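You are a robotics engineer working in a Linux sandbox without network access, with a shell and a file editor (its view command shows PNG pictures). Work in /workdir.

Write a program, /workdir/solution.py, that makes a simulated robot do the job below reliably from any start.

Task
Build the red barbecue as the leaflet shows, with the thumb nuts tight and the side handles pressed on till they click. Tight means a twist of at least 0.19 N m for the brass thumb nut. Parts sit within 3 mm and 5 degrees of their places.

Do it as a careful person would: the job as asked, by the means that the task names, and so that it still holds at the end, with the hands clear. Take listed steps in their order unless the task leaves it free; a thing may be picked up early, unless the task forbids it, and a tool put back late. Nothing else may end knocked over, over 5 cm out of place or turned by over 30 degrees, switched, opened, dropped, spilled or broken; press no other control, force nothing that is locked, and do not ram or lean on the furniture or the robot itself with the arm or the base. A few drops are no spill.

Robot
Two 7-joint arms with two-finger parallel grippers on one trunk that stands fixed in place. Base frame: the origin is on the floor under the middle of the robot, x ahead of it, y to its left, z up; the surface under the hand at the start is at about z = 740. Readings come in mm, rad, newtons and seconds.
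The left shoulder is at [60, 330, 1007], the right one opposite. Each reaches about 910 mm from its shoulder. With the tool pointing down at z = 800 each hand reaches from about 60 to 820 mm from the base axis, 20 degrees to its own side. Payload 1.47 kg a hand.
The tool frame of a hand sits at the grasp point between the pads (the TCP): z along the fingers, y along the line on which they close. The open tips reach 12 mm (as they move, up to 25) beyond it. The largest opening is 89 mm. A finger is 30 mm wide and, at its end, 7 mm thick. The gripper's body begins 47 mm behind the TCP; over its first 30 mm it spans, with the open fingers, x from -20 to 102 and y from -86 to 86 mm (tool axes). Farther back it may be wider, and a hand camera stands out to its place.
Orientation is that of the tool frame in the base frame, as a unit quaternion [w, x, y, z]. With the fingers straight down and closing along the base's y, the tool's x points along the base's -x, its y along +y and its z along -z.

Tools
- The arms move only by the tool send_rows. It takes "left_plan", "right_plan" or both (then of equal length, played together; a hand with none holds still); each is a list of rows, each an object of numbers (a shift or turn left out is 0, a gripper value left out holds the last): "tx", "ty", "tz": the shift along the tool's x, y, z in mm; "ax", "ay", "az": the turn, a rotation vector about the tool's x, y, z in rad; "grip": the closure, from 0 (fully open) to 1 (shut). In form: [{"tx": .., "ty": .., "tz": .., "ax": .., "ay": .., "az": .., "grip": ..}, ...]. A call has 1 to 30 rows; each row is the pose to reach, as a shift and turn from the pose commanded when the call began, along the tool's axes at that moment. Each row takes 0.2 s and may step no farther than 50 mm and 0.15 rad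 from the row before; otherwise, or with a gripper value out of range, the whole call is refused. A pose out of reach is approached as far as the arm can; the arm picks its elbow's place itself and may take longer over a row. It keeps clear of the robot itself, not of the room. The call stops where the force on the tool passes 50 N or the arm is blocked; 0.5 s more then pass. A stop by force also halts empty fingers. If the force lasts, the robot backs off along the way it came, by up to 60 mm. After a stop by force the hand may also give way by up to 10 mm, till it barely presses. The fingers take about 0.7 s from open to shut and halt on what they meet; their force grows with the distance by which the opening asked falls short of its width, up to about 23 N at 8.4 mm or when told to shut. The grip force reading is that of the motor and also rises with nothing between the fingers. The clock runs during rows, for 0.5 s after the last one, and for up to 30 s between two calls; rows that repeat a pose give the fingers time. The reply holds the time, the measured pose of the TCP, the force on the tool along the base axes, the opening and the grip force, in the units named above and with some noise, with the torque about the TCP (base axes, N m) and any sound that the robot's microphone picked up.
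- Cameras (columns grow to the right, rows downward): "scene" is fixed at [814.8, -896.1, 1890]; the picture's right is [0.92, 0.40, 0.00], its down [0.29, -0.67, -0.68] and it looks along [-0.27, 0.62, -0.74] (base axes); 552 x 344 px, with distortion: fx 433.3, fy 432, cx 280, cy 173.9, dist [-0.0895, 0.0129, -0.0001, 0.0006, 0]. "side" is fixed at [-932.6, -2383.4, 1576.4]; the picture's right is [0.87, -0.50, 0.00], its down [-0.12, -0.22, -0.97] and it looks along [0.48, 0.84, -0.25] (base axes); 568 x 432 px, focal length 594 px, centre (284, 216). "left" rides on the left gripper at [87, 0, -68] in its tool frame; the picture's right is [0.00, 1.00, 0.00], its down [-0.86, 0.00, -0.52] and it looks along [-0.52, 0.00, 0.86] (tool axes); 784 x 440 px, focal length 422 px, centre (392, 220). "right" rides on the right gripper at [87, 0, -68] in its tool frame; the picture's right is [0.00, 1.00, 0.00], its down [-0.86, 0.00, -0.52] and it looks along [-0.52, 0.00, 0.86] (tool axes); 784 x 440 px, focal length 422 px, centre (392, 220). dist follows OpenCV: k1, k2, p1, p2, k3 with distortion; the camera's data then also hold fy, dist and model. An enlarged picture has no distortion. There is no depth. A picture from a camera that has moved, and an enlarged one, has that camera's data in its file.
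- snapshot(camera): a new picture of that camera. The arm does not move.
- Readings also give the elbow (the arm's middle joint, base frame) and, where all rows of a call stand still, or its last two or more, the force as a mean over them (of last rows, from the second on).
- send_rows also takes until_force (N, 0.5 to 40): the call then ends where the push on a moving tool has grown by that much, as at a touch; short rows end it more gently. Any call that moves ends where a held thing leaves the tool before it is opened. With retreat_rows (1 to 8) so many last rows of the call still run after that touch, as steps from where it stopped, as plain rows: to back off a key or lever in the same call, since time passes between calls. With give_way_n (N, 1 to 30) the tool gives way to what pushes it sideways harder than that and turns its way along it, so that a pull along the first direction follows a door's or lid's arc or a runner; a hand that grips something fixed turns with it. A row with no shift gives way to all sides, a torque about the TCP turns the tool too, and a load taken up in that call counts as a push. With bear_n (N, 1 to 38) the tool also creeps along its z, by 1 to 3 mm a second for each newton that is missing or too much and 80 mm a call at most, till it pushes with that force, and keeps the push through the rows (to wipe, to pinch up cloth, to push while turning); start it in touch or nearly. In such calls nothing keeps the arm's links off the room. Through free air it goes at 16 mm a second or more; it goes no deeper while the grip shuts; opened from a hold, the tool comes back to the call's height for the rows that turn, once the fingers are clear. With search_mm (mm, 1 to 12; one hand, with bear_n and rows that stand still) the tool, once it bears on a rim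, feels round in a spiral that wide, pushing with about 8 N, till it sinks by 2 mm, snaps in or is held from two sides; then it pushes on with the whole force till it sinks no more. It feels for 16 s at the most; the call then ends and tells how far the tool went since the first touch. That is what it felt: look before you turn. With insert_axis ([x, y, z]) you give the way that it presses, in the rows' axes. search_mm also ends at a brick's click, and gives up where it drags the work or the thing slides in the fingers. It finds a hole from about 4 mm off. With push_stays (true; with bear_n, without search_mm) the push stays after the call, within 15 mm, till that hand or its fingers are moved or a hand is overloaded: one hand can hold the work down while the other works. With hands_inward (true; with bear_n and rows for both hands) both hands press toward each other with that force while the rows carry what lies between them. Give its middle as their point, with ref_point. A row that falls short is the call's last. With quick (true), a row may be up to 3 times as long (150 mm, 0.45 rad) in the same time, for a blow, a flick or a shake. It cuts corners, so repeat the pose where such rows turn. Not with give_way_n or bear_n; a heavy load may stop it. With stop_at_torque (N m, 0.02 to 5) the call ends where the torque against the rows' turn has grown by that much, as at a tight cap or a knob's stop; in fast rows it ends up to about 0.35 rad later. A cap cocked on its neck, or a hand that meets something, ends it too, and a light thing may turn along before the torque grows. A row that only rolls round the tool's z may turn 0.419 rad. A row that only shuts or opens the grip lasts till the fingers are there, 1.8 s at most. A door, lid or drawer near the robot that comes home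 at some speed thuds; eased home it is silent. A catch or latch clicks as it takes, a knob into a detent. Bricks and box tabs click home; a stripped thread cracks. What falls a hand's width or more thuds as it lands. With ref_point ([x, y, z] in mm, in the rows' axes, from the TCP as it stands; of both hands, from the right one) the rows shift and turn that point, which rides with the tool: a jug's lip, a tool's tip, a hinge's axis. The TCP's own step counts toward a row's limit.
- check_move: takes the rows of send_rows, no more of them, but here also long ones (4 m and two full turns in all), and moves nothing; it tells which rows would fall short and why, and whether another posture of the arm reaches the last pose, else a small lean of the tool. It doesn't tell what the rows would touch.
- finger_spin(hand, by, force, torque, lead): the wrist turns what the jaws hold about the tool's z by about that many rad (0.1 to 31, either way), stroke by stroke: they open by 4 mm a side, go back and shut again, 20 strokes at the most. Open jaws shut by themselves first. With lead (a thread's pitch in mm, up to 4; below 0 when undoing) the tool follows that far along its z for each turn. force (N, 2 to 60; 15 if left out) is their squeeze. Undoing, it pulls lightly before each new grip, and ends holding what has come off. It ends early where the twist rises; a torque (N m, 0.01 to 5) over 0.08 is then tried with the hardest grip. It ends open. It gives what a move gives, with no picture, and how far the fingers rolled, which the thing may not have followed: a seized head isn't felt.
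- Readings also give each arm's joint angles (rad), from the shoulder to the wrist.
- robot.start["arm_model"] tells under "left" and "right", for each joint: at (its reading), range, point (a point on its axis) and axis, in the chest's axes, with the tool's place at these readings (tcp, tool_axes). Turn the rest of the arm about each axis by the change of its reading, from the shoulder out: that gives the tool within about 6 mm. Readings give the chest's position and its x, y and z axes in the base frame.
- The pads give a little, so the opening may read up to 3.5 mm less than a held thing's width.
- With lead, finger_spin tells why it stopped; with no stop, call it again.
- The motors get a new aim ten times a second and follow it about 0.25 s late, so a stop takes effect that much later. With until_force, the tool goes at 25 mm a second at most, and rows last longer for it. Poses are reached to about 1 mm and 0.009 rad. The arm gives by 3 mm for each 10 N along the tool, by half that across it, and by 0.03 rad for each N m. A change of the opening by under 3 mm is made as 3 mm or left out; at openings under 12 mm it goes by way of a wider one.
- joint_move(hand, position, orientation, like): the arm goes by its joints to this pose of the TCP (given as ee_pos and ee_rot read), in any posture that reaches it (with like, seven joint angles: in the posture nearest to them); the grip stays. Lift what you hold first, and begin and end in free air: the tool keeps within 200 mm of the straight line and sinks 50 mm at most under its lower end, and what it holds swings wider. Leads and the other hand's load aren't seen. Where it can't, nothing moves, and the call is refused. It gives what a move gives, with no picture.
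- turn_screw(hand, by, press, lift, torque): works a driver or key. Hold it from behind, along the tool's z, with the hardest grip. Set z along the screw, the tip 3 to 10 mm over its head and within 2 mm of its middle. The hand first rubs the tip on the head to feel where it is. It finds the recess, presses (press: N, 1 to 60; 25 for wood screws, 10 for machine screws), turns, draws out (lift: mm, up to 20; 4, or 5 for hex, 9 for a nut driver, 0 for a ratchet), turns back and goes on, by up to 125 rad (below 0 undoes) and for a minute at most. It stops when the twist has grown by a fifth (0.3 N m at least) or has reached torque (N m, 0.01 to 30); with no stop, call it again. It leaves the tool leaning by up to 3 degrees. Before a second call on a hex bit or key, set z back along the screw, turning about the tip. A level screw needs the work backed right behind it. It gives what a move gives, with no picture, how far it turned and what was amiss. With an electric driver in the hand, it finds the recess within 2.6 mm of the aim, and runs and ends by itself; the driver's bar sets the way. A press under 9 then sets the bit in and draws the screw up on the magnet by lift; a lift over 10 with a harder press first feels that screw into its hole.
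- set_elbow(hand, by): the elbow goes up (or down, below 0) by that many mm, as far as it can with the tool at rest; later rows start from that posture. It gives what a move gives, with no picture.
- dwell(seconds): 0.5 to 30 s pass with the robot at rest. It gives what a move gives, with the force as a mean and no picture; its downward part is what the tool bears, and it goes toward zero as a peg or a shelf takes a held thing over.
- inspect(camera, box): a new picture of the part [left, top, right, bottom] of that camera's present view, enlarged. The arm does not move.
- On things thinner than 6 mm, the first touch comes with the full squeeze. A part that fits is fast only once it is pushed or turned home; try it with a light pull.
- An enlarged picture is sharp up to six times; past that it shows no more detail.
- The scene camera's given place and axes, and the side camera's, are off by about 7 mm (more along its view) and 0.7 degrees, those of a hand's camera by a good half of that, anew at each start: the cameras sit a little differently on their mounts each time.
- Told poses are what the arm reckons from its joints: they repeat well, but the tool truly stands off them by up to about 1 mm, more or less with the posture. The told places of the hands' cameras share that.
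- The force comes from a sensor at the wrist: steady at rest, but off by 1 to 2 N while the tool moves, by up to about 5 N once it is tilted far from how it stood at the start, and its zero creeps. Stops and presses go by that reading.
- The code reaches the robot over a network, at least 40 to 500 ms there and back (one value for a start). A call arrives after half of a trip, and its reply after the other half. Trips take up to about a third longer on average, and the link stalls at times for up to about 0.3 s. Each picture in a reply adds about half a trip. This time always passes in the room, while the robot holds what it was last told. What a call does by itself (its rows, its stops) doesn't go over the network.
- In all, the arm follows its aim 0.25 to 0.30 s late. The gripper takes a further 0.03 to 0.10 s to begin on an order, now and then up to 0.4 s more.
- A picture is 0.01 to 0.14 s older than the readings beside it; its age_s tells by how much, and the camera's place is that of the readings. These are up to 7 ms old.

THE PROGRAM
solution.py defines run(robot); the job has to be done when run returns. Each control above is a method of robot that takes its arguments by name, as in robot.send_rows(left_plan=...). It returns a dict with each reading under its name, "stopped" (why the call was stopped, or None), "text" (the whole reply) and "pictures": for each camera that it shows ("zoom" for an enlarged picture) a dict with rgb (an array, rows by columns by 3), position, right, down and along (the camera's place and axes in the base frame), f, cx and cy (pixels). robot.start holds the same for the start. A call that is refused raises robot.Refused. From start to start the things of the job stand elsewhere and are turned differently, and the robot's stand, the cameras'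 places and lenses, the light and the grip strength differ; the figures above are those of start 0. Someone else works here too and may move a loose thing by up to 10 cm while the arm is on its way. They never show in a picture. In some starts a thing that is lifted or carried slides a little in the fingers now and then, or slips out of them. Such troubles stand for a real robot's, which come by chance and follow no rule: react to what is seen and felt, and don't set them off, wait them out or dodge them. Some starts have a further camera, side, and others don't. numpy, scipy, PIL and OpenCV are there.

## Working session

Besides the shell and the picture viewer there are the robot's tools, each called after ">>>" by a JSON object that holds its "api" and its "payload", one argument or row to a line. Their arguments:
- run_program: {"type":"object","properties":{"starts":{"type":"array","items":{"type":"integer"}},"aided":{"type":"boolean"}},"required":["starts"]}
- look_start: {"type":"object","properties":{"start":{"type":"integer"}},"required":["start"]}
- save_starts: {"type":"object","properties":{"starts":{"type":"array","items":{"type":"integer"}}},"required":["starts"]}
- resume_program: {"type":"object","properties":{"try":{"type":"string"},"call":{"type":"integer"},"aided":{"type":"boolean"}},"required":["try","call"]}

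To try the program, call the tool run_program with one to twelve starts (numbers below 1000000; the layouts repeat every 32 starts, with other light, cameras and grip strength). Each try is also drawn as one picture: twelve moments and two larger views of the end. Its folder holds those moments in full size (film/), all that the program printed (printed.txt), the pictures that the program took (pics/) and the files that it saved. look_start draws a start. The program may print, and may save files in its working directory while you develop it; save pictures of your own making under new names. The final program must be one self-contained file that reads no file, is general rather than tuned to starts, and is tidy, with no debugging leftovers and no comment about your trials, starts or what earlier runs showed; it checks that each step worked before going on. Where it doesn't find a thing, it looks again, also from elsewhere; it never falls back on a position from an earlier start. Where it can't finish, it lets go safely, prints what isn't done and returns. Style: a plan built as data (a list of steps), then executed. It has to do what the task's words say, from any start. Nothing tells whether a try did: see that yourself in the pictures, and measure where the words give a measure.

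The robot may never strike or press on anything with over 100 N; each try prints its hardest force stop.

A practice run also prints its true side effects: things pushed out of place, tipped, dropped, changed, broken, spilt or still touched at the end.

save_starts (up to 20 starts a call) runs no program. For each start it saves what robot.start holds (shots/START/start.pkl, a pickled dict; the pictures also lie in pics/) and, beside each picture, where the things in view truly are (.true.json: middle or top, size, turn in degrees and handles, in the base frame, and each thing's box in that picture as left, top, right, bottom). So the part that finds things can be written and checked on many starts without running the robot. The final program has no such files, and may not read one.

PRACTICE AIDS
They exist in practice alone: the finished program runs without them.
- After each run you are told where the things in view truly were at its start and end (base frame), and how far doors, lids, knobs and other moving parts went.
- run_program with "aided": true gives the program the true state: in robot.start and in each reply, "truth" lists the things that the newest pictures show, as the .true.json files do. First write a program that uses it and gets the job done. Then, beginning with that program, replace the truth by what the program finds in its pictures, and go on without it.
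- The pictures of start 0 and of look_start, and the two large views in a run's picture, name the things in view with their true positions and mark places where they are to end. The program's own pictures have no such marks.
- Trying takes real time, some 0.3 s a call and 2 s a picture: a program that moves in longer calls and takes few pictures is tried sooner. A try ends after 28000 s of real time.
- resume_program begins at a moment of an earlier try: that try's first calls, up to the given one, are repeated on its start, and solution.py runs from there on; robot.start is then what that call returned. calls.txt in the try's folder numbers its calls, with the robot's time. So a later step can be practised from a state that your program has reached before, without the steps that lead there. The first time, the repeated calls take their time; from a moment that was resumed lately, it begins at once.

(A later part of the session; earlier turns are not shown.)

```bash
cd /workdir && cat build.sh
```

```text
#!/bin/bash
# build.sh            -> clean solution.py
# build.sh dev/x.py   -> solution.py with hooks and an experiment's own run()
cd /workdir
cat src/*.py > solution.py
if [ -n "$1" ]; then cat dev/hooks.py "$@" >> solution.py; fi
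python3 -m py_compile solution.py
```

```bash
cd /workdir && cat src/10_geometry.py src/15_models.py
```

```text
"""Builds the red table barbecue in the order of its leaflet.

Units are mm, rad and N.  A pose is a 4 x 4 matrix.  The hand cameras are calibrated on the
firebox, parts are found by fitting solid models to the edges in the pictures, and each part is
measured in the hand over its place, set down by feel and measured again.
"""
import collections
import contextlib
import functools
import itertools
from dataclasses import dataclass, field

import cv2
import numpy as np
from numpy.linalg import inv as inverse
from scipy import ndimage
from scipy.optimize import least_squares
from scipy.spatial.distance import cdist
from scipy.spatial.transform import Rotation

TABLE_Z = 740.0
HANDS = ("left", "right")
OTHER = {"left": "right", "right": "left"}
SIDE = {"left": 1.0, "right": -1.0}
UP = np.array([0.0, 0.0, 1.0])


# ---------------------------------------------------------------------------------------------
# Poses
# ---------------------------------------------------------------------------------------------

def pose(position=(0, 0, 0), turn=(0, 0, 0)):
    """The pose with this position and rotation vector."""
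    matrix = np.eye(4)
    matrix[:3, :3] = cv2.Rodrigues(np.array(turn, float))[0]
    matrix[:3, 3] = position
    return matrix


def flat(x, y, z=0.0, yaw=0.0):
    """An upright pose."""
    return pose((x, y, z), (0, 0, yaw))


def carry(matrix, points):
    """Points of a frame, expressed in the frame that its pose is given in."""
    return np.asarray(points, float) @ matrix[:3, :3].T + matrix[:3, 3]


def raised(matrix, height):
    return pose((0, 0, height)) @ matrix


def turn_of(matrix):
    return Rotation.from_matrix(matrix[:3, :3]).as_rotvec()


def yaw_of(matrix):
    return np.arctan2(matrix[1, 0], matrix[0, 0])


def tilt_of(matrix):
    return np.arccos(np.clip(matrix[2, 2], -1, 1))


def apart(a, b):
    """Distance and angle between two poses."""
    step = inverse(a) @ b
    return np.linalg.norm(step[:3, 3]), np.linalg.norm(turn_of(step))


def wrap(angle, period=2 * np.pi):
    return (angle + period / 2) % period - period / 2


def unit(vectors):
    return vectors / np.maximum(np.linalg.norm(vectors, axis=-1, keepdims=True), 1e-9)


# ---------------------------------------------------------------------------------------------
# Solid models
# ---------------------------------------------------------------------------------------------

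def ring(radius, z, x=0.0, y=0.0, corners=24):
    angles = (np.arange(corners) + 0.5) * 2 * np.pi / corners
    radius /= np.cos(np.pi / corners / 1.4)
    return np.c_[x + radius * np.cos(angles), y + radius * np.sin(angles), np.full(corners, z)]


def rod(radius, low, high, x=0.0, y=0.0, top_radius=None):
    """An upright cylinder or cone.  Every solid is convex and given by its two end faces."""
    return np.array([ring(radius, low, x, y), ring(top_radius or radius, high, x, y)])


def prism(axis, outline, low, high):
    """A solid along an axis (0, 1, 2), its outline given in the two other coordinates."""
    return np.array([np.insert(np.array(outline, float), axis, end, axis=1) for end in (low, high)])


def block(x0, x1, y0, y1, z0, z1):
    return prism(2, [(x0, y0), (x1, y0), (x1, y1), (x0, y1)], z0, z1)


def lying_rod(axis, radius, low, high, across, z):
    return prism(axis, ring(radius, 0, across, z)[:, :2], low, high)


def guide(axis, low, high, inner, outer, z0, z1, bevel, drop):
    """A wall whose upper edge is bevelled on the inner side."""
    top = inner + np.sign(outer - inner) * bevel
    return prism(axis, [(inner, z0), (outer, z0), (outer, z1), (top, z1), (inner, z1 - drop)], low, high)


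def patch(x0, x1, y0, y1, z):
    return block(x0, x1, y0, y1, z, z)[0]


def mirrored(shapes, axis):
    flip = np.ones(3)
    flip[axis] = -1
    return list(shapes) + [shape * flip for shape in shapes]


def repeated(shapes, axis, offsets):
    return [shape + offset * np.eye(3)[axis] for offset in offsets for shape in shapes]


class Model:
    """Convex solids, with points along their edges and along the outlines (marks) on their upper faces.

    Details are solids that show but are too small to hide or to hit anything.
    """

    def __init__(self, solids, marks=(), spacing=1.5, details=()):
        self.solids, self.marks, self.details, self.planes, edges = solids, marks, details, [], []
        for a, b in (*solids, *details):
            middle = (a.mean(0) + b.mean(0)) / 2
            a_next, b_next = np.roll(a, -1, 0), np.roll(b, -1, 0)
            normals = unit(np.vstack([np.cross(b_next - a, a_next - b), np.cross(a, a_next).sum(0),
                                      np.cross(b, b_next).sum(0)]))
            anchors = np.vstack([(a + a_next + b + b_next) / 4, a[0], b[0]])
            normals *= np.sign(((anchors - middle) * normals).sum(1))[:, None]
            self.planes.append(np.c_[normals, (normals * anchors).sum(1)])
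            sides = normals[:-2]
            edges += [np.c_[a, b, sides, np.roll(sides, 1, 0)],
                      np.c_[a, a_next, sides, np.tile(normals[-2], (len(a), 1))],
                      np.c_[b, b_next, sides, np.tile(normals[-1], (len(a), 1))]]
        for mark in marks:
            edges.append(np.c_[mark, np.roll(mark, -1, 0), np.tile([0, 0, 1, 0, 0, 0], (len(mark), 1))])
        self.planes = self.planes[:len(solids)]
        self.corners = np.vstack([solid.reshape(-1, 3) for solid in solids])
        self.bounds = np.array([(s.min((0, 1)), s.max((0, 1))) for s in solids])
        self.low, self.high = self.corners.min(0), self.corners.max(0)
        self.middle = (self.low + self.high) / 2
        edges = np.vstack(edges)
        counts = (np.linalg.norm(edges[:, 3:6] - edges[:, :3], axis=1) / spacing + 0.937).astype(int)
        share = np.concatenate([(np.arange(n) + 0.5) / max(n, 1) for n in counts])[:, None]
        edges = np.repeat(edges, counts, axis=0)
        self.points = edges[:, :3] * (1 - share) + edges[:, 3:6] * share
        self.tangents = unit(edges[:, 3:6] - edges[:, :3])
        self.normals = edges[:, 6:].reshape(-1, 2, 3)
        self.sharp = (self.normals[:, 0] * self.normals[:, 1]).sum(1) < 0.9
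        probes = np.vstack([self.corners, self.points])
        self.probes = probes[np.unique((probes / 3).round(), axis=0, return_index=True)[1]]

    def outline(self, eye):
        """Which edge points are creases or silhouettes as seen from this point."""
        facing = np.einsum("nij,nj->ni", self.normals, eye - self.points) > 0
        return np.where(self.sharp, facing.any(1), facing[:, 0] != facing[:, 1])

    def hides(self, points, eye, margin=-0.05):
        """Which points lie behind or in a solid, grown by the margin, as seen from this point."""
        points = np.ascontiguousarray(points.T)
        rays = eye[:, None] - points
        rays[np.abs(rays) < 1e-6] = 1e-6

        def crossed(low, high):
            a, b = ((side.T[..., None] - points[:, None]) / rays[:, None] for side in (low - abs(margin), high + abs(margin)))
            return np.minimum(a, b).max(0).clip(0) <= np.maximum(a, b).min(0)

        hidden = np.zeros(points.shape[1], bool)
        if crossed(self.low[None], self.high[None]).any():
            for planes, near in zip(self.planes, crossed(self.bounds[:, 0], self.bounds[:, 1])):
                if near.any():
                    slope = planes[:, :3] @ rays[:, near]
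                    slope[np.abs(slope) < 1e-9] = 1e-9
                    reach = (planes[:, 3:] + margin - planes[:, :3] @ points[:, near]) / slope
                    hidden[near] |= np.where(slope < 0, reach, 0).max(0).clip(0) < np.where(slope > 0, reach, 1).min(0)
        return hidden

    def distance(self, points, enough):
        """About how far the nearest point is from a solid, if nearer than enough; below 0 inside."""
        points = np.ascontiguousarray(points.T)
        points = points[:, ((points > self.low[:, None] - enough) & (points < self.high[:, None] + enough)).all(0)]
        if points.size:
            near = ((self.bounds[:, 0] < points.max(1) + enough) & (self.bounds[:, 1] > points.min(1) - enough)).all(1)
            for planes in itertools.compress(self.planes, near):
                enough = min(enough, (planes[:, :3] @ points - planes[:, 3:]).max(0).min())
        return enough


@dataclass(eq=False)
class Thing:
    """A model at a pose."""
    model: Model
    pose: np.ndarray

    def at(self, new_pose):
        return Thing(self.model, new_pose)

    def middle(self):
        return carry(self.pose, self.model.middle)

    def radius(self):
        return np.linalg.norm(self.model.high - self.model.low) / 2

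    def probes(self):
        return carry(self.pose, self.model.probes)

    def distance(self, points, enough):
        """How near these points come, if nearer than enough."""
        return self.model.distance(carry(inverse(self.pose), points), enough)


def joined(first, *others):
    """The things as one, with the pose of the first."""
    def shapes(name):
        return [carry(inverse(first.pose) @ thing.pose, shape)
                for thing in (first, *others) for shape in getattr(thing.model, name)]

    return Thing(Model(shapes("solids"), shapes("marks"), 2.0, shapes("details")), first.pose)


def clearance(thing, others, enough):
    """The smallest gap between the thing and the others, if smaller than enough."""
    probes = thing.probes()
    for other in others:
        if np.linalg.norm(thing.middle() - other.middle()) < thing.radius() + other.radius() + enough:
            enough = min(other.distance(probes, enough), thing.distance(other.probes(), enough))
    return enough


# ---------------------------------------------------------------------------------------------
# The barbecue, the things around it and the gripper
# ---------------------------------------------------------------------------------------------

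BAYS = (118.0, 0.0, -118.0)
STUD_X, STUD_TOP, BURNER_SEAT, TAB = 82.6, 67.0, 56.0, 3.0
NUT_HEIGHT, NUT_COLLAR, NUT_HEAD = 16.0, 4.7, 10.3


def firebox_model():
    """x runs from the knobs to the back; the origin is on the table under the middle of the body."""
    bevel = (3.0, 4.5)
    end = [block(127, 130.5, -177, 177, 46, 102), block(117.9, 130.5, -175.2, 175.2, 102, 104.8),
           *repeated([guide(1, -20, 20, 126.2, 130.2, 104.8, 113.2, *bevel)], 1, BAYS),
           *repeated([prism(0, [(-1.9, 104.8), (1.9, 104.8), (1.9, 108), (0.6, 112), (-0.6, 112), (-1.9, 108)],
                            117.9, 130.5)], 1, (-59, 59)),
           *mirrored([guide(0, 100, 130.5, 175.2, 180.2, 104.8, 113.2, *bevel)], 1),
           *repeated(mirrored([block(102, 127, 18.1, 34.1, 77.5, 81), guide(0, 102, 127, 28, 34.1, 81, 90.2, *bevel),
                               guide(1, 18.1, 28, 114, 127, 81, 90.2, *bevel)], 1), 1, BAYS)]
    bay = [block(STUD_X - 12.7, STUD_X + 12.7, -12.7, 12.7, 46, BURNER_SEAT), *peg(3, BURNER_SEAT, STUD_TOP, STUD_X, 0),
           block(-91.8, -82, -10.1, 10.1, 46, BURNER_SEAT), lying_rod(0, 3.8, -127, -112, 0, 65.5),
           *mirrored([guide(0, -91.8, -82, 10.1, 17, 46, 72.2, *bevel)], 1)]
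    side = [block(-130.5, 130.5, 177, 180.2, 46, 104.8), block(6.3, 17.7, 19.3, 98.7, 46, 59.5),
            *repeated(peg(2.8, 59.5, 68.7, 12, 0), 1, (29, 89)), block(-49.5, 49.5, 180.2, 221.6, 76, 79),
            *repeated(peg(4, 79, 90.2, 0, 209), 0, (-35, 35)), rod(11.1, 71.4, 105, 112, 192)]
    body = [block(-130.5, 130.5, -180.2, 180.2, 42, 46), block(-158.6, -130.5, -178.8, 178.8, 38, 98)]
    marks = mirrored([ring(7.8, 105, 112, 192)], 1) + [ring(radius, 71.3, -102, -212) for radius in (23.4, 27.8)]
    return Model(body + mirrored(end, 0) + repeated(bay, 1, BAYS) + mirrored(side, 1), marks, 2.0)


def peg(radius, low, high, x, y):
    return [rod(radius, low, high - 1.2, x, y), rod(radius, high - 1.2, high, x, y, radius - 1.2)]


def fingertip(opening):
    """How far the fingertips reach beyond the grasp point."""
    return 24.9 - 0.00256 * (opening - 18) ** 2


@functools.cache
def gripper_model(opening, whole):
    """The fingers and their body in the tool frame; if whole, also the camera and the wrist."""
    tip, half = fingertip(opening), opening / 2
    elbow_y, elbow_z = np.interp(opening, (0, 27, 53, 89), (49, 61, 71, 82)), -42 - 0.29 * opening
    finger = [block(-15, 15, half, half + 6.5, tip - 42, tip), block(-15, 15, half, half + 12.5, tip - 44, tip - 11),
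              prism(0, [(half, tip - 40), (half + 15, tip - 40), (elbow_y + 5, elbow_z + 4), (elbow_y + 5, elbow_z - 12),
                        (half, elbow_z - 12)], -19, 19)]
    solids = mirrored(finger, 1) + [block(-35, 35, -49, 49, -150, -45)]
    if whole:
        solids += [block(-58, -35, -35, 35, -116, -80), block(35, 106, -45, 45, -110, -58), rod(52, -300, -150)]
    return Model(solids, spacing=6.0)


FIREBOX = firebox_model()
KNOBS = Model([*repeated([lying_rod(0, 17, -180, -158.6, 0, 68)], 1, BAYS), lying_rod(1, 7, 178.8, 208, -144, 66),
               rod(28, 66, 71.3, -102, -212), *mirrored(mirrored([rod(12, 0, 42, 105, 155)], 0), 1)], spacing=6.0)
TABLE = Model([block(-375, 375, -600, 600, -30, 0)], spacing=30.0)
WALL_AND_SHELF = Model([block(378, 480, -700, 700, 0, 900), block(-800, 380, 620, 700, 0, 900)], spacing=40.0)
LEAFLET = Model([prism(1, [(0, 1), (166, 300), (168, 299), (2, 0)], -210, 210), block(2, 194, -210, 210, 0, 1)],
                spacing=4.0)
BOARD = Model([block(-120, 120, -50, 50, 0, 14), *repeated([rod(2.4, 14, 22, -39, 25)], 0, (-56, 0, 56))], spacing=2.0)
BOARD_HOLES = (flat(90, 25, 4), flat(90, -25, 4))
PEDESTAL = Model([rod(72, 0, 330)], spacing=15.0)


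@dataclass(eq=False)
class Kind:
    """A kind of part.  Its origin is on its underside, its x along its length."""
    name: str
    count: int
    model: Model
    tone: str
    turns: int          # in how many directions it looks the same; 0 if it is round
    width: float        # between the fingers
    sides: tuple        # the heights between which the fingers may hold it
    holds: tuple        # where along its length they may, the best place first
    lead: float         # how far it goes down from the first touch to its seat
    seen_at: float = 0  # the height at which it shows best from above, if not its middle


def burner_model():
    def section(x, half):
        return prism(0, half + [(-y, z) for y, z in half[::-1]], x, x)[0]

    neck = np.array([section(-14.8, [(13.9, 0), (14, 2.7), (13.9, TAB)]), section(-32.1, [(5, 1.5), (9.3, 9.4), (5, 17.7)])])
    ports = repeated(mirrored([block(-41.9, -40.1, 5.8, 7.6, 14, 16.7)], 1), 0, -6 * np.arange(18))
    return Model([block(-14.8, 15, -14, 14, 0, TAB), neck, lying_rod(0, 9.1, -157, -32.1, 0, 9.4),
                  lying_rod(0, 9.6, -186, -157, 0, 9.4)], [ring(3.5, TAB), patch(-181, -163, -3, 3, 19.4)], 1.3, ports)


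BURNER = Kind("burner", 3, burner_model(), "steel", 1, 18.0, (2, 18), (-70, -95, -55), 17.0)
NUT = Kind("thumb nut", 3, Model([rod(2.9, -0.1, 0), rod(7.7, 0, NUT_COLLAR), rod(12, NUT_COLLAR, NUT_HEIGHT)],
                                 [ring(2.9, NUT_HEIGHT)], 0.8), "brass", 0, 24.0, (6, NUT_HEIGHT), (0,), 9.0, 18.0)
CHANNEL = Kind("flame channel", 2, Model(
    [block(-45, 45, -6.5, 6.5, 0, 14)],
    mirrored([ring(3.2, 14, 30)], 0) + repeated([patch(-1.5, 1.5, -0.7, 0.7, 14)], 0, np.arange(-21, 22, 6)), 1.0,
    mirrored([rod(3.2, -0.1, 0, 30)], 0)), "steel", 2, 13.0, (3, 14), (0, -15, 15, -30, 30), 10.0)
TENT = Kind("heat tent", 3, Model(mirrored([prism(0, [(0, 20), (27, 8.6), (26, 7.9), (0, 18.9)], -113, 113),
                                            block(-113, 113, 26, 27, 0, 8.6)], 1), spacing=2.0),
            "black", 2, 54.0, (1.5, 8.6), (0, -15, 15), 10.0)
GRATE = Kind("grate", 3, Model(mirrored([block(118.5, 125, -56, 56, 0, 13)], 0) + repeated(
    [block(-118.5, 118.5, -3, 3, 0, 13)], 1, np.arange(-2, 3) * 26.5), spacing=2.0), "black", 2, 59.0, (2, 13), (0,), 9.0)
HANDLE = Kind("side handle", 2, Model([block(-56, 56, -11, 11, 0, 13), prism(0, [
    (-12.2, 14), (12.2, 14), (12.2, 19.8), (11.3, 21.9), (9.2, 22.8), (-9.2, 22.8), (-11.3, 21.9), (-12.2, 19.8)], -57.4, 57.4)]),
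    "black", 2, 24.4, (10, 20), (0, -20, 20, -40, 40), 12.0)
CUP = Kind("grease cup", 1, Model([rod(19, 0, 3, top_radius=22), rod(22, 3, 24), rod(25.5, 24, 26), rod(22, 26, 42)],
                                  [ring(21, 42)], 1.0),
           "steel", 0, 44.0, (28, 42), (0,), 24.0)
POST = Kind("rack post", 2, Model([rod(4.5, 0, 1.5, top_radius=6), rod(6, 1.5, 108), rod(3.6, 108, 121.5),
                                   rod(3.6, 121.5, 124, top_radius=1.6)], spacing=1.0),
            "steel", 0, 12.0, (68, 108), (0,), 31.0, 116.0)
RACK = Kind("warming rack", 1, Model(
    mirrored([rod(9.4, 0, 16, 192), block(179, 183.4, -28, 28, 0, 16)], 0)
    + [lying_rod(0, 2, -179, 179, 13 * index, 14) for index in range(-2, 3)], mirrored([ring(4.2, 16, 192)], 0)),
    "steel", 2, 56.0, (5, 16), (0,), 17.0, 13.0)
KINDS = (NUT, GRATE, TENT, RACK, BURNER, HANDLE, CUP, CHANNEL, POST)
```

```bash
cd /workdir && cat src/20_vision.py
```

```text
# ---------------------------------------------------------------------------------------------
# Fitting models to pictures
# ---------------------------------------------------------------------------------------------

class Sight:
    """What a hand camera sees from a pose in the base frame."""

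    def __init__(self, camera, grippers=()):
        self.camera, self.grippers = camera, list(grippers)
        self.size, self.focal, self.centre = np.array([784, 440]), 422.0, np.array([391.5, 219.5])

    def pixels(self, points):
        local = carry(inverse(self.camera), points)
        return local[..., :2] / np.maximum(local[..., 2:], 1.0) * self.focal + self.centre

    def scale(self, points):
        """Pixels to the mm at the distance of these points."""
        return self.focal / max(np.median(carry(inverse(self.camera), points)[..., 2]), 30.0)

    def scale_at(self, level):
        """The same in the middle of the picture, for a surface at this level."""
        return self.focal * max(-self.camera[2, 2], 0.4) / max(self.camera[2, 3] - level, 100.0)

    def shows(self, points, blockers):
        pixels = self.pixels(points)
        shown = (pixels > 2).all(1) & (pixels < self.size - 3).all(1)
        for blocker, margin in [(gripper, 2.0) for gripper in self.grippers] + [(thing, -0.3) for thing in blockers]:
            if not shown.any():
                break
            back = inverse(blocker.pose)
            shown[shown] = ~blocker.model.hides(carry(back, points[shown]), carry(back, self.camera[:3, 3]), margin)
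        return shown

    def motion(self, points, tangents, frame):
        """Each edge point's pixel, its edge's normal, and how it moves along that with the frame."""
        pixels, local = self.pixels(points), carry(inverse(self.camera), points)
        across = unit(self.pixels(points + 0.1 * tangents) - pixels)[:, ::-1] * (-1, 1)
        push = np.c_[across, -(across * local[:, :2]).sum(1) / local[:, 2]] * self.focal / local[:, 2:]
        push = push @ (frame[:3, :3].T @ self.camera[:3, :3]).T
        return pixels, across, np.c_[push, np.cross(carry(inverse(frame), points), push)]


class View(Sight):
    """A picture of a hand camera."""

    def __init__(self, picture, hand, mount, grippers):
        axes = np.array([picture[name] for name in ("right", "down", "along")]).T
        self.told = pose(picture["position"], Rotation.from_matrix(axes).as_rotvec())
        super().__init__(self.told @ mount, grippers)
        self.rgb, self.hand, self.mount, self.images = picture["rgb"], hand, mount, {}
        self.before = None      # an earlier view from the same place; what that shows too is background
        self.size = np.array(self.rgb.shape[1::-1])
        self.focal, self.centre = picture["f"], np.array([picture["cx"], picture["cy"]]) - 0.5

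    def colours(self, blur):
        """The logarithm of the colours, blurred by about so many pixels."""
        return log_colours(self, 0.6 * 2 ** max(0, round(np.log2(blur / 0.6))))

    def grain(self):
        """The step between neighbouring pixels that is no more than noise."""
        image = self.colours(0.6)[::4]
        return 0.012 + 1.5 * np.median(np.linalg.norm(image[:, 1:] - image[:, :-1], axis=2))


@functools.lru_cache(12)
def log_colours(view, blur):
    return np.log(cv2.GaussianBlur(view.rgb.astype(np.float32), (0, 0), blur) + 20)


def edge_directions(image, blur, grain):
    """The direction of the edges at each pixel, as a vector of twice its angle."""
    right, down = (np.atleast_3d(cv2.Sobel(image, -1, *order, scale=blur / 8)) for order in ((1, 0), (0, 1)))
    across, along, both = (right * right).sum(2), (down * down).sum(2), (right * down).sum(2)
    directions = np.dstack([along - across, -2 * both]) / (across + along + (1.5 * grain) ** 2)[..., None]
    return cv2.GaussianBlur(directions.astype(np.float32), (0, 0), blur / 2)


def sample(image, pixels, border=cv2.BORDER_REPLICATE):
    pixels = pixels.clip(-9, 9999).astype(np.float32)
    return cv2.remap(image, pixels[..., 0], pixels[..., 1], cv2.INTER_LINEAR, borderMode=border)


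def visible_edges(thing, view, blockers, most=900):
    """Points and tangents, in the base frame, of the thing's edges that the view shows."""
    model = thing.model
    eye = carry(inverse(thing.pose), view.camera[:3, 3])
    foreshortening = np.linalg.norm(np.cross(model.tangents, unit(eye - model.points)), axis=1)
    chosen = np.flatnonzero(model.outline(eye) & (np.arange(len(model.points)) * 0.618 % 1 < 1.1 * foreshortening))
    chosen = chosen[view.shows(carry(thing.pose, model.points[chosen]), [])]
    chosen = chosen[::len(chosen) // (2 * most) + 1]
    chosen = chosen[view.shows(carry(thing.pose, model.points[chosen]), blockers)]
    chosen = chosen[~model.hides(model.points[chosen], eye)]
    return carry(thing.pose, model.points[chosen]), model.tangents[chosen] @ thing.pose[:3, :3].T


class Edges:
    """What a picture shows across a model's edges, and how these would move with the model."""

    def __init__(self, view, points, tangents, reach, frame):
        scale = view.scale(points)
        self.reach, self.blur = max(reach * scale, 0.9), max(0.25 * scale, 0.5)
        pixels, self.across, self.jacobian = view.motion(points, tangents, frame)
        along = self.across[:, ::-1] * (1, -1)
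        step = max(0.5, self.reach / 8)
        offsets = np.arange(-2 * self.reach - 3 * step, 2 * self.reach + 3.1 * step, step)
        spots = self.across[:, None] * offsets[:, None] + along[:, None] * max(1.5, 0.4 * scale) * np.c_[-1:2][..., None, None]

        def steps_in(picture, pixels):
            profile = sum(sample(picture.colours(max(step, 0.12 * scale)), pixels[:, None] + line) for line in spots) / 3
            return profile[:, 2:] - profile[:, :-2]

        steps = steps_in(view, pixels)
        rise = np.linalg.norm(steps, axis=2)
        if view.before:
            same = view.before.pixels(carry(view.told @ view.mount @ inverse(view.camera), points))
            rise = np.minimum(rise, np.linalg.norm(steps - steps_in(view.before, same), axis=2))
        before, middle, after = rise[:, :-2], rise[:, 1:-1], rise[:, 2:]
        peak = (middle > before) & (middle >= after)
        self.offsets = offsets[2:-2] + step * peak * 0.5 * (after - before) / (np.abs(2 * middle - before - after) + 1e-6)
        faint = view.grain + 0.25 * middle.max(1, keepdims=True)
        self.strength = peak * middle ** 3 / (middle ** 3 + faint ** 3)

    def pull(self, shift):
        """Where each point is drawn to, and how surely, once the model has shifted so."""
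        weights = self.strength * np.exp(-0.5 * ((self.offsets - (self.jacobian @ shift)[:, None]) / self.reach) ** 2)
        total = weights.sum(1)
        return (weights * self.offsets).sum(1) / (total + 1e-9), total / (total + 0.3) / (8 * self.blur ** 2)

    def match(self, shift):
        misses = (self.offsets - (self.jacobian @ shift)[:, None]) / (1.8 * self.blur)
        return (self.strength * np.exp(-0.5 * misses ** 2)).max(1)


@dataclass
class Fit:
    pose: np.ndarray
    match: float = 0.0      # the share of the edges that the pictures show where they should
    weakest: float = 0.0    # that of the edges that fix it along its length or across it, whichever is less
    information: np.ndarray = None
    count: int = 0          # of the edge points in sight

    def merit(self):
        return 0.7 * self.match + 0.3 * self.weakest

    def convinces(self):
        return self.match > 0.38 and self.weakest > 0.25


def fit(thing, views, blockers, spread, reaches, frame=None):
    """Moves the thing until its edges lie on those of the pictures.

    spread tells how far it is likely to shift and turn along the axes of the frame, reaches how
    many mm from its edges the pictures are searched in each round.
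    """
    frame = thing.pose if frame is None else frame
    prior = np.diag(np.maximum(spread, 1e-6) ** -2.0)
    local, total, result = inverse(frame) @ thing.pose, np.zeros(6), Fit(thing.pose)
    for reach in reaches:
        seen = [(view, *visible_edges(thing.at(result.pose), view, blockers)) for view in views]
        views = [view for view, points, _ in seen if len(points)]
        edges = [Edges(view, points, tangents, reach, frame @ pose(total[:3]))
                 for view, points, tangents in seen if len(points) > 5]
        if not edges:
            return Fit(thing.pose)
        shift = np.zeros(6)
        for _ in range(6):
            information, drawn = np.zeros((6, 6)), -prior @ total
            for edge in edges:
                target, weight = edge.pull(shift)
                information += edge.jacobian.T @ (edge.jacobian * weight[:, None])
                drawn += edge.jacobian.T @ (weight * target)
            shift = np.linalg.solve(information + prior, drawn)
        total += shift
        matches = np.concatenate([edge.match(shift) for edge in edges])
        shares = (unit(np.vstack([edge.jacobian[:, :3] for edge in edges])) @ local[:3, :2]) ** 2
        result = Fit(frame @ pose(total[:3], total[3:]) @ local, matches.mean(),
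                     ((matches @ shares + 2 * matches.mean()) / (shares.sum(0) + 2)).min(), information, len(matches))
    return result


def grid(*axes):
    """All points of a grid, given (half range, step) or 0 for each axis."""
    ticks = [np.arange(-round(axis[0] / axis[1]), round(axis[0] / axis[1]) + 1) * axis[1] if axis else [0.0]
             for axis in axes]
    return np.stack(np.meshgrid(*ticks, indexing="ij"), axis=-1)


def agreement(view, directions, points, tangents, turns, places):
    """For each of many poses of some edge points, how well each of them runs along the picture's edges."""
    ends, scores = np.stack([points, points + 0.5 * tangents])[:, None], []
    for first in range(0, len(places), 500):
        pixels = view.pixels(ends @ turns[first:first + 500].transpose(0, 2, 1) + places[first:first + 500, None])
        right, down = unit(pixels[1] - pixels[0]).transpose(2, 0, 1)
        found = sample(directions, pixels[0], cv2.BORDER_CONSTANT)
        scores.append(np.float32(found[..., 0] * (right ** 2 - down ** 2) + found[..., 1] * 2 * right * down))
    return np.vstack(scores)


def scan(thing, views, blockers, shifts, step, frame=None, count=3):
    """The poses on a grid of shifts, step mm apart, where the thing's edges agree best with the pictures."""
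    frame = thing.pose if frame is None else frame
    moves = shifts.reshape(-1, 6)
    turns = frame[:3, :3] @ Rotation.from_rotvec(moves[:, 3:]).as_matrix()
    scores = np.zeros(len(moves))
    for view in views:
        points, tangents = visible_edges(thing, view, blockers)
        if len(points) > 5:
            blur, some = max(step * view.scale(points) * 0.7, 1.2), slice(None, None, len(points) // 250 + 1)
            scores += len(points) * agreement(
                view, edge_directions(view.colours(blur / 2), blur, view.grain), carry(inverse(frame), points[some]),
                tangents[some] @ frame[:3, :3], turns, carry(frame, moves[:, :3])).mean(1)
    scores = scores.reshape(shifts.shape[:-1])
    peaks = np.flatnonzero(scores == ndimage.maximum_filter(scores, 3))
    best = peaks[np.argsort(-scores.flat[peaks])[:count]]
    return [frame @ pose(moves[index, :3], moves[index, 3:]) @ inverse(frame) @ thing.pose for index in best]


def best_fit(thing, poses, views, blockers, spread, reaches, frame=None):
    fits = [fit(thing.at(start), views, blockers, spread, reaches, frame) for start in poses]
    return max(fits, key=Fit.merit, default=Fit(thing.pose))


# How far a thing is likely to be off along and about the axes of a frame, and how far at the most.
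LYING = (3, 3, 0.7, 0.003, 0.003, 0.03), (10, 10, 0, 0, 0, 0.08)
IN_HAND = (2, 1, 2, 0.006, 0.05, 0.01), (20, 0, 12, 0, 0.25, 0)
SETTLED = (0.5, 0.5, 0.7, 0.003, 0.03, 0.003), (4, 0, 8, 0, 0.15, 0)
SEATED = (0.4, 0.4, 0.3, 0.002, 0.002, 0.003), (2, 2, 8, 0.1, 0.1, 0)
PASSED = (2, 2, 2, 0.05, 0.03, 0.03), (6, 6, 6, 0.1, 0.1, 0)
STANDING = (1.5, 1.5, 0, 0, 0, 0.005), (10, 10, 0, 0, 0, 0.03)


def locate(thing, views, blockers, spread, bounds, frame):
    """The fit of a thing that is likely off by no more than the spread, but may be anywhere within the bounds."""
    near = fit(thing, views, blockers, spread, (1.5, 0.8, 0.4), frame)
    if min(near.match, near.weakest + 0.1) > 0.62:
        return near
    steps = np.repeat([2.0, 2.5 / thing.radius()], 3)
    poses = scan(thing, views, blockers, grid(*zip(bounds, steps)), 2.0, frame, count=4)
    far = best_fit(thing, poses, views, blockers, np.maximum(spread, np.divide(bounds, 2)), (2, 1.2, 0.8, 0.4), frame)
    return far if far.merit() > near.merit() + 0.05 else near


ARM_ERROR = np.array([0.4, 0.4, 0.4, 0.001, 0.001, 0.001])
MOUNT_ERROR = np.array([4.0, 4.0, 6.0, 0.008, 0.008, 0.008])


def twist_of(matrix):
    return np.r_[matrix[:3, 3], turn_of(matrix)]


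def calibrate(firebox, views, mounts, rough):
    """Finds the firebox's pose and the cameras' mounts that agree best with the views; tells how many agree."""
    sightings = []
    for view in views:
        if len(visible_edges(firebox, view, [])[0]) < 300:
            continue
        if rough:
            poses = scan(firebox, [view], [], grid((20, 2.5), (20, 2.5), (15, 5), 0, 0, 0), 2.5, view.camera)
            seen = best_fit(firebox, poses, [view], [], 2 * MOUNT_ERROR, (3, 1.5, 1), view.camera)
        else:
            seen = fit(firebox, [view], [], 3 * ARM_ERROR, (1.5, 0.7), view.camera)
        if seen.match > 0.4:
            doubt = np.linalg.inv(seen.information + 1e-6 * np.eye(6)) + np.diag(ARM_ERROR ** 2)
            sightings.append((view, inverse(view.camera) @ seen.pose, np.linalg.cholesky(np.linalg.inv(doubt)).T))

    def unpack(values):
        return (firebox.pose @ pose(values[:3], values[3:6]),
                {hand: pose(part[:3], part[3:]) for hand, part in zip(HANDS, values[6:].reshape(2, 6))})

    def errors(values):
        place, tried = unpack(values)
        standing = [(place[2, 3] - TABLE_Z) / 0.2, place[2, 0] / 3e-4, place[2, 1] / 3e-4]
        return np.concatenate([standing, values[6:] / np.tile(MOUNT_ERROR, 2)] + [
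            root @ twist_of(inverse(view.told @ tried[view.hand]) @ place @ inverse(seen))
            for view, seen, root in sightings])

    start = np.r_[np.zeros(6), twist_of(mounts["left"]), twist_of(mounts["right"])]
    solution = least_squares(errors, start, loss="soft_l1", f_scale=2.0, x_scale=np.tile(MOUNT_ERROR, 3))
    firebox.pose, found = unpack(solution.x)
    mounts.update(found)
    for view in views:
        view.camera = view.told @ mounts[view.hand]
    return {hand: sum(view.hand == hand for view, _, _ in sightings) for hand in HANDS}
```

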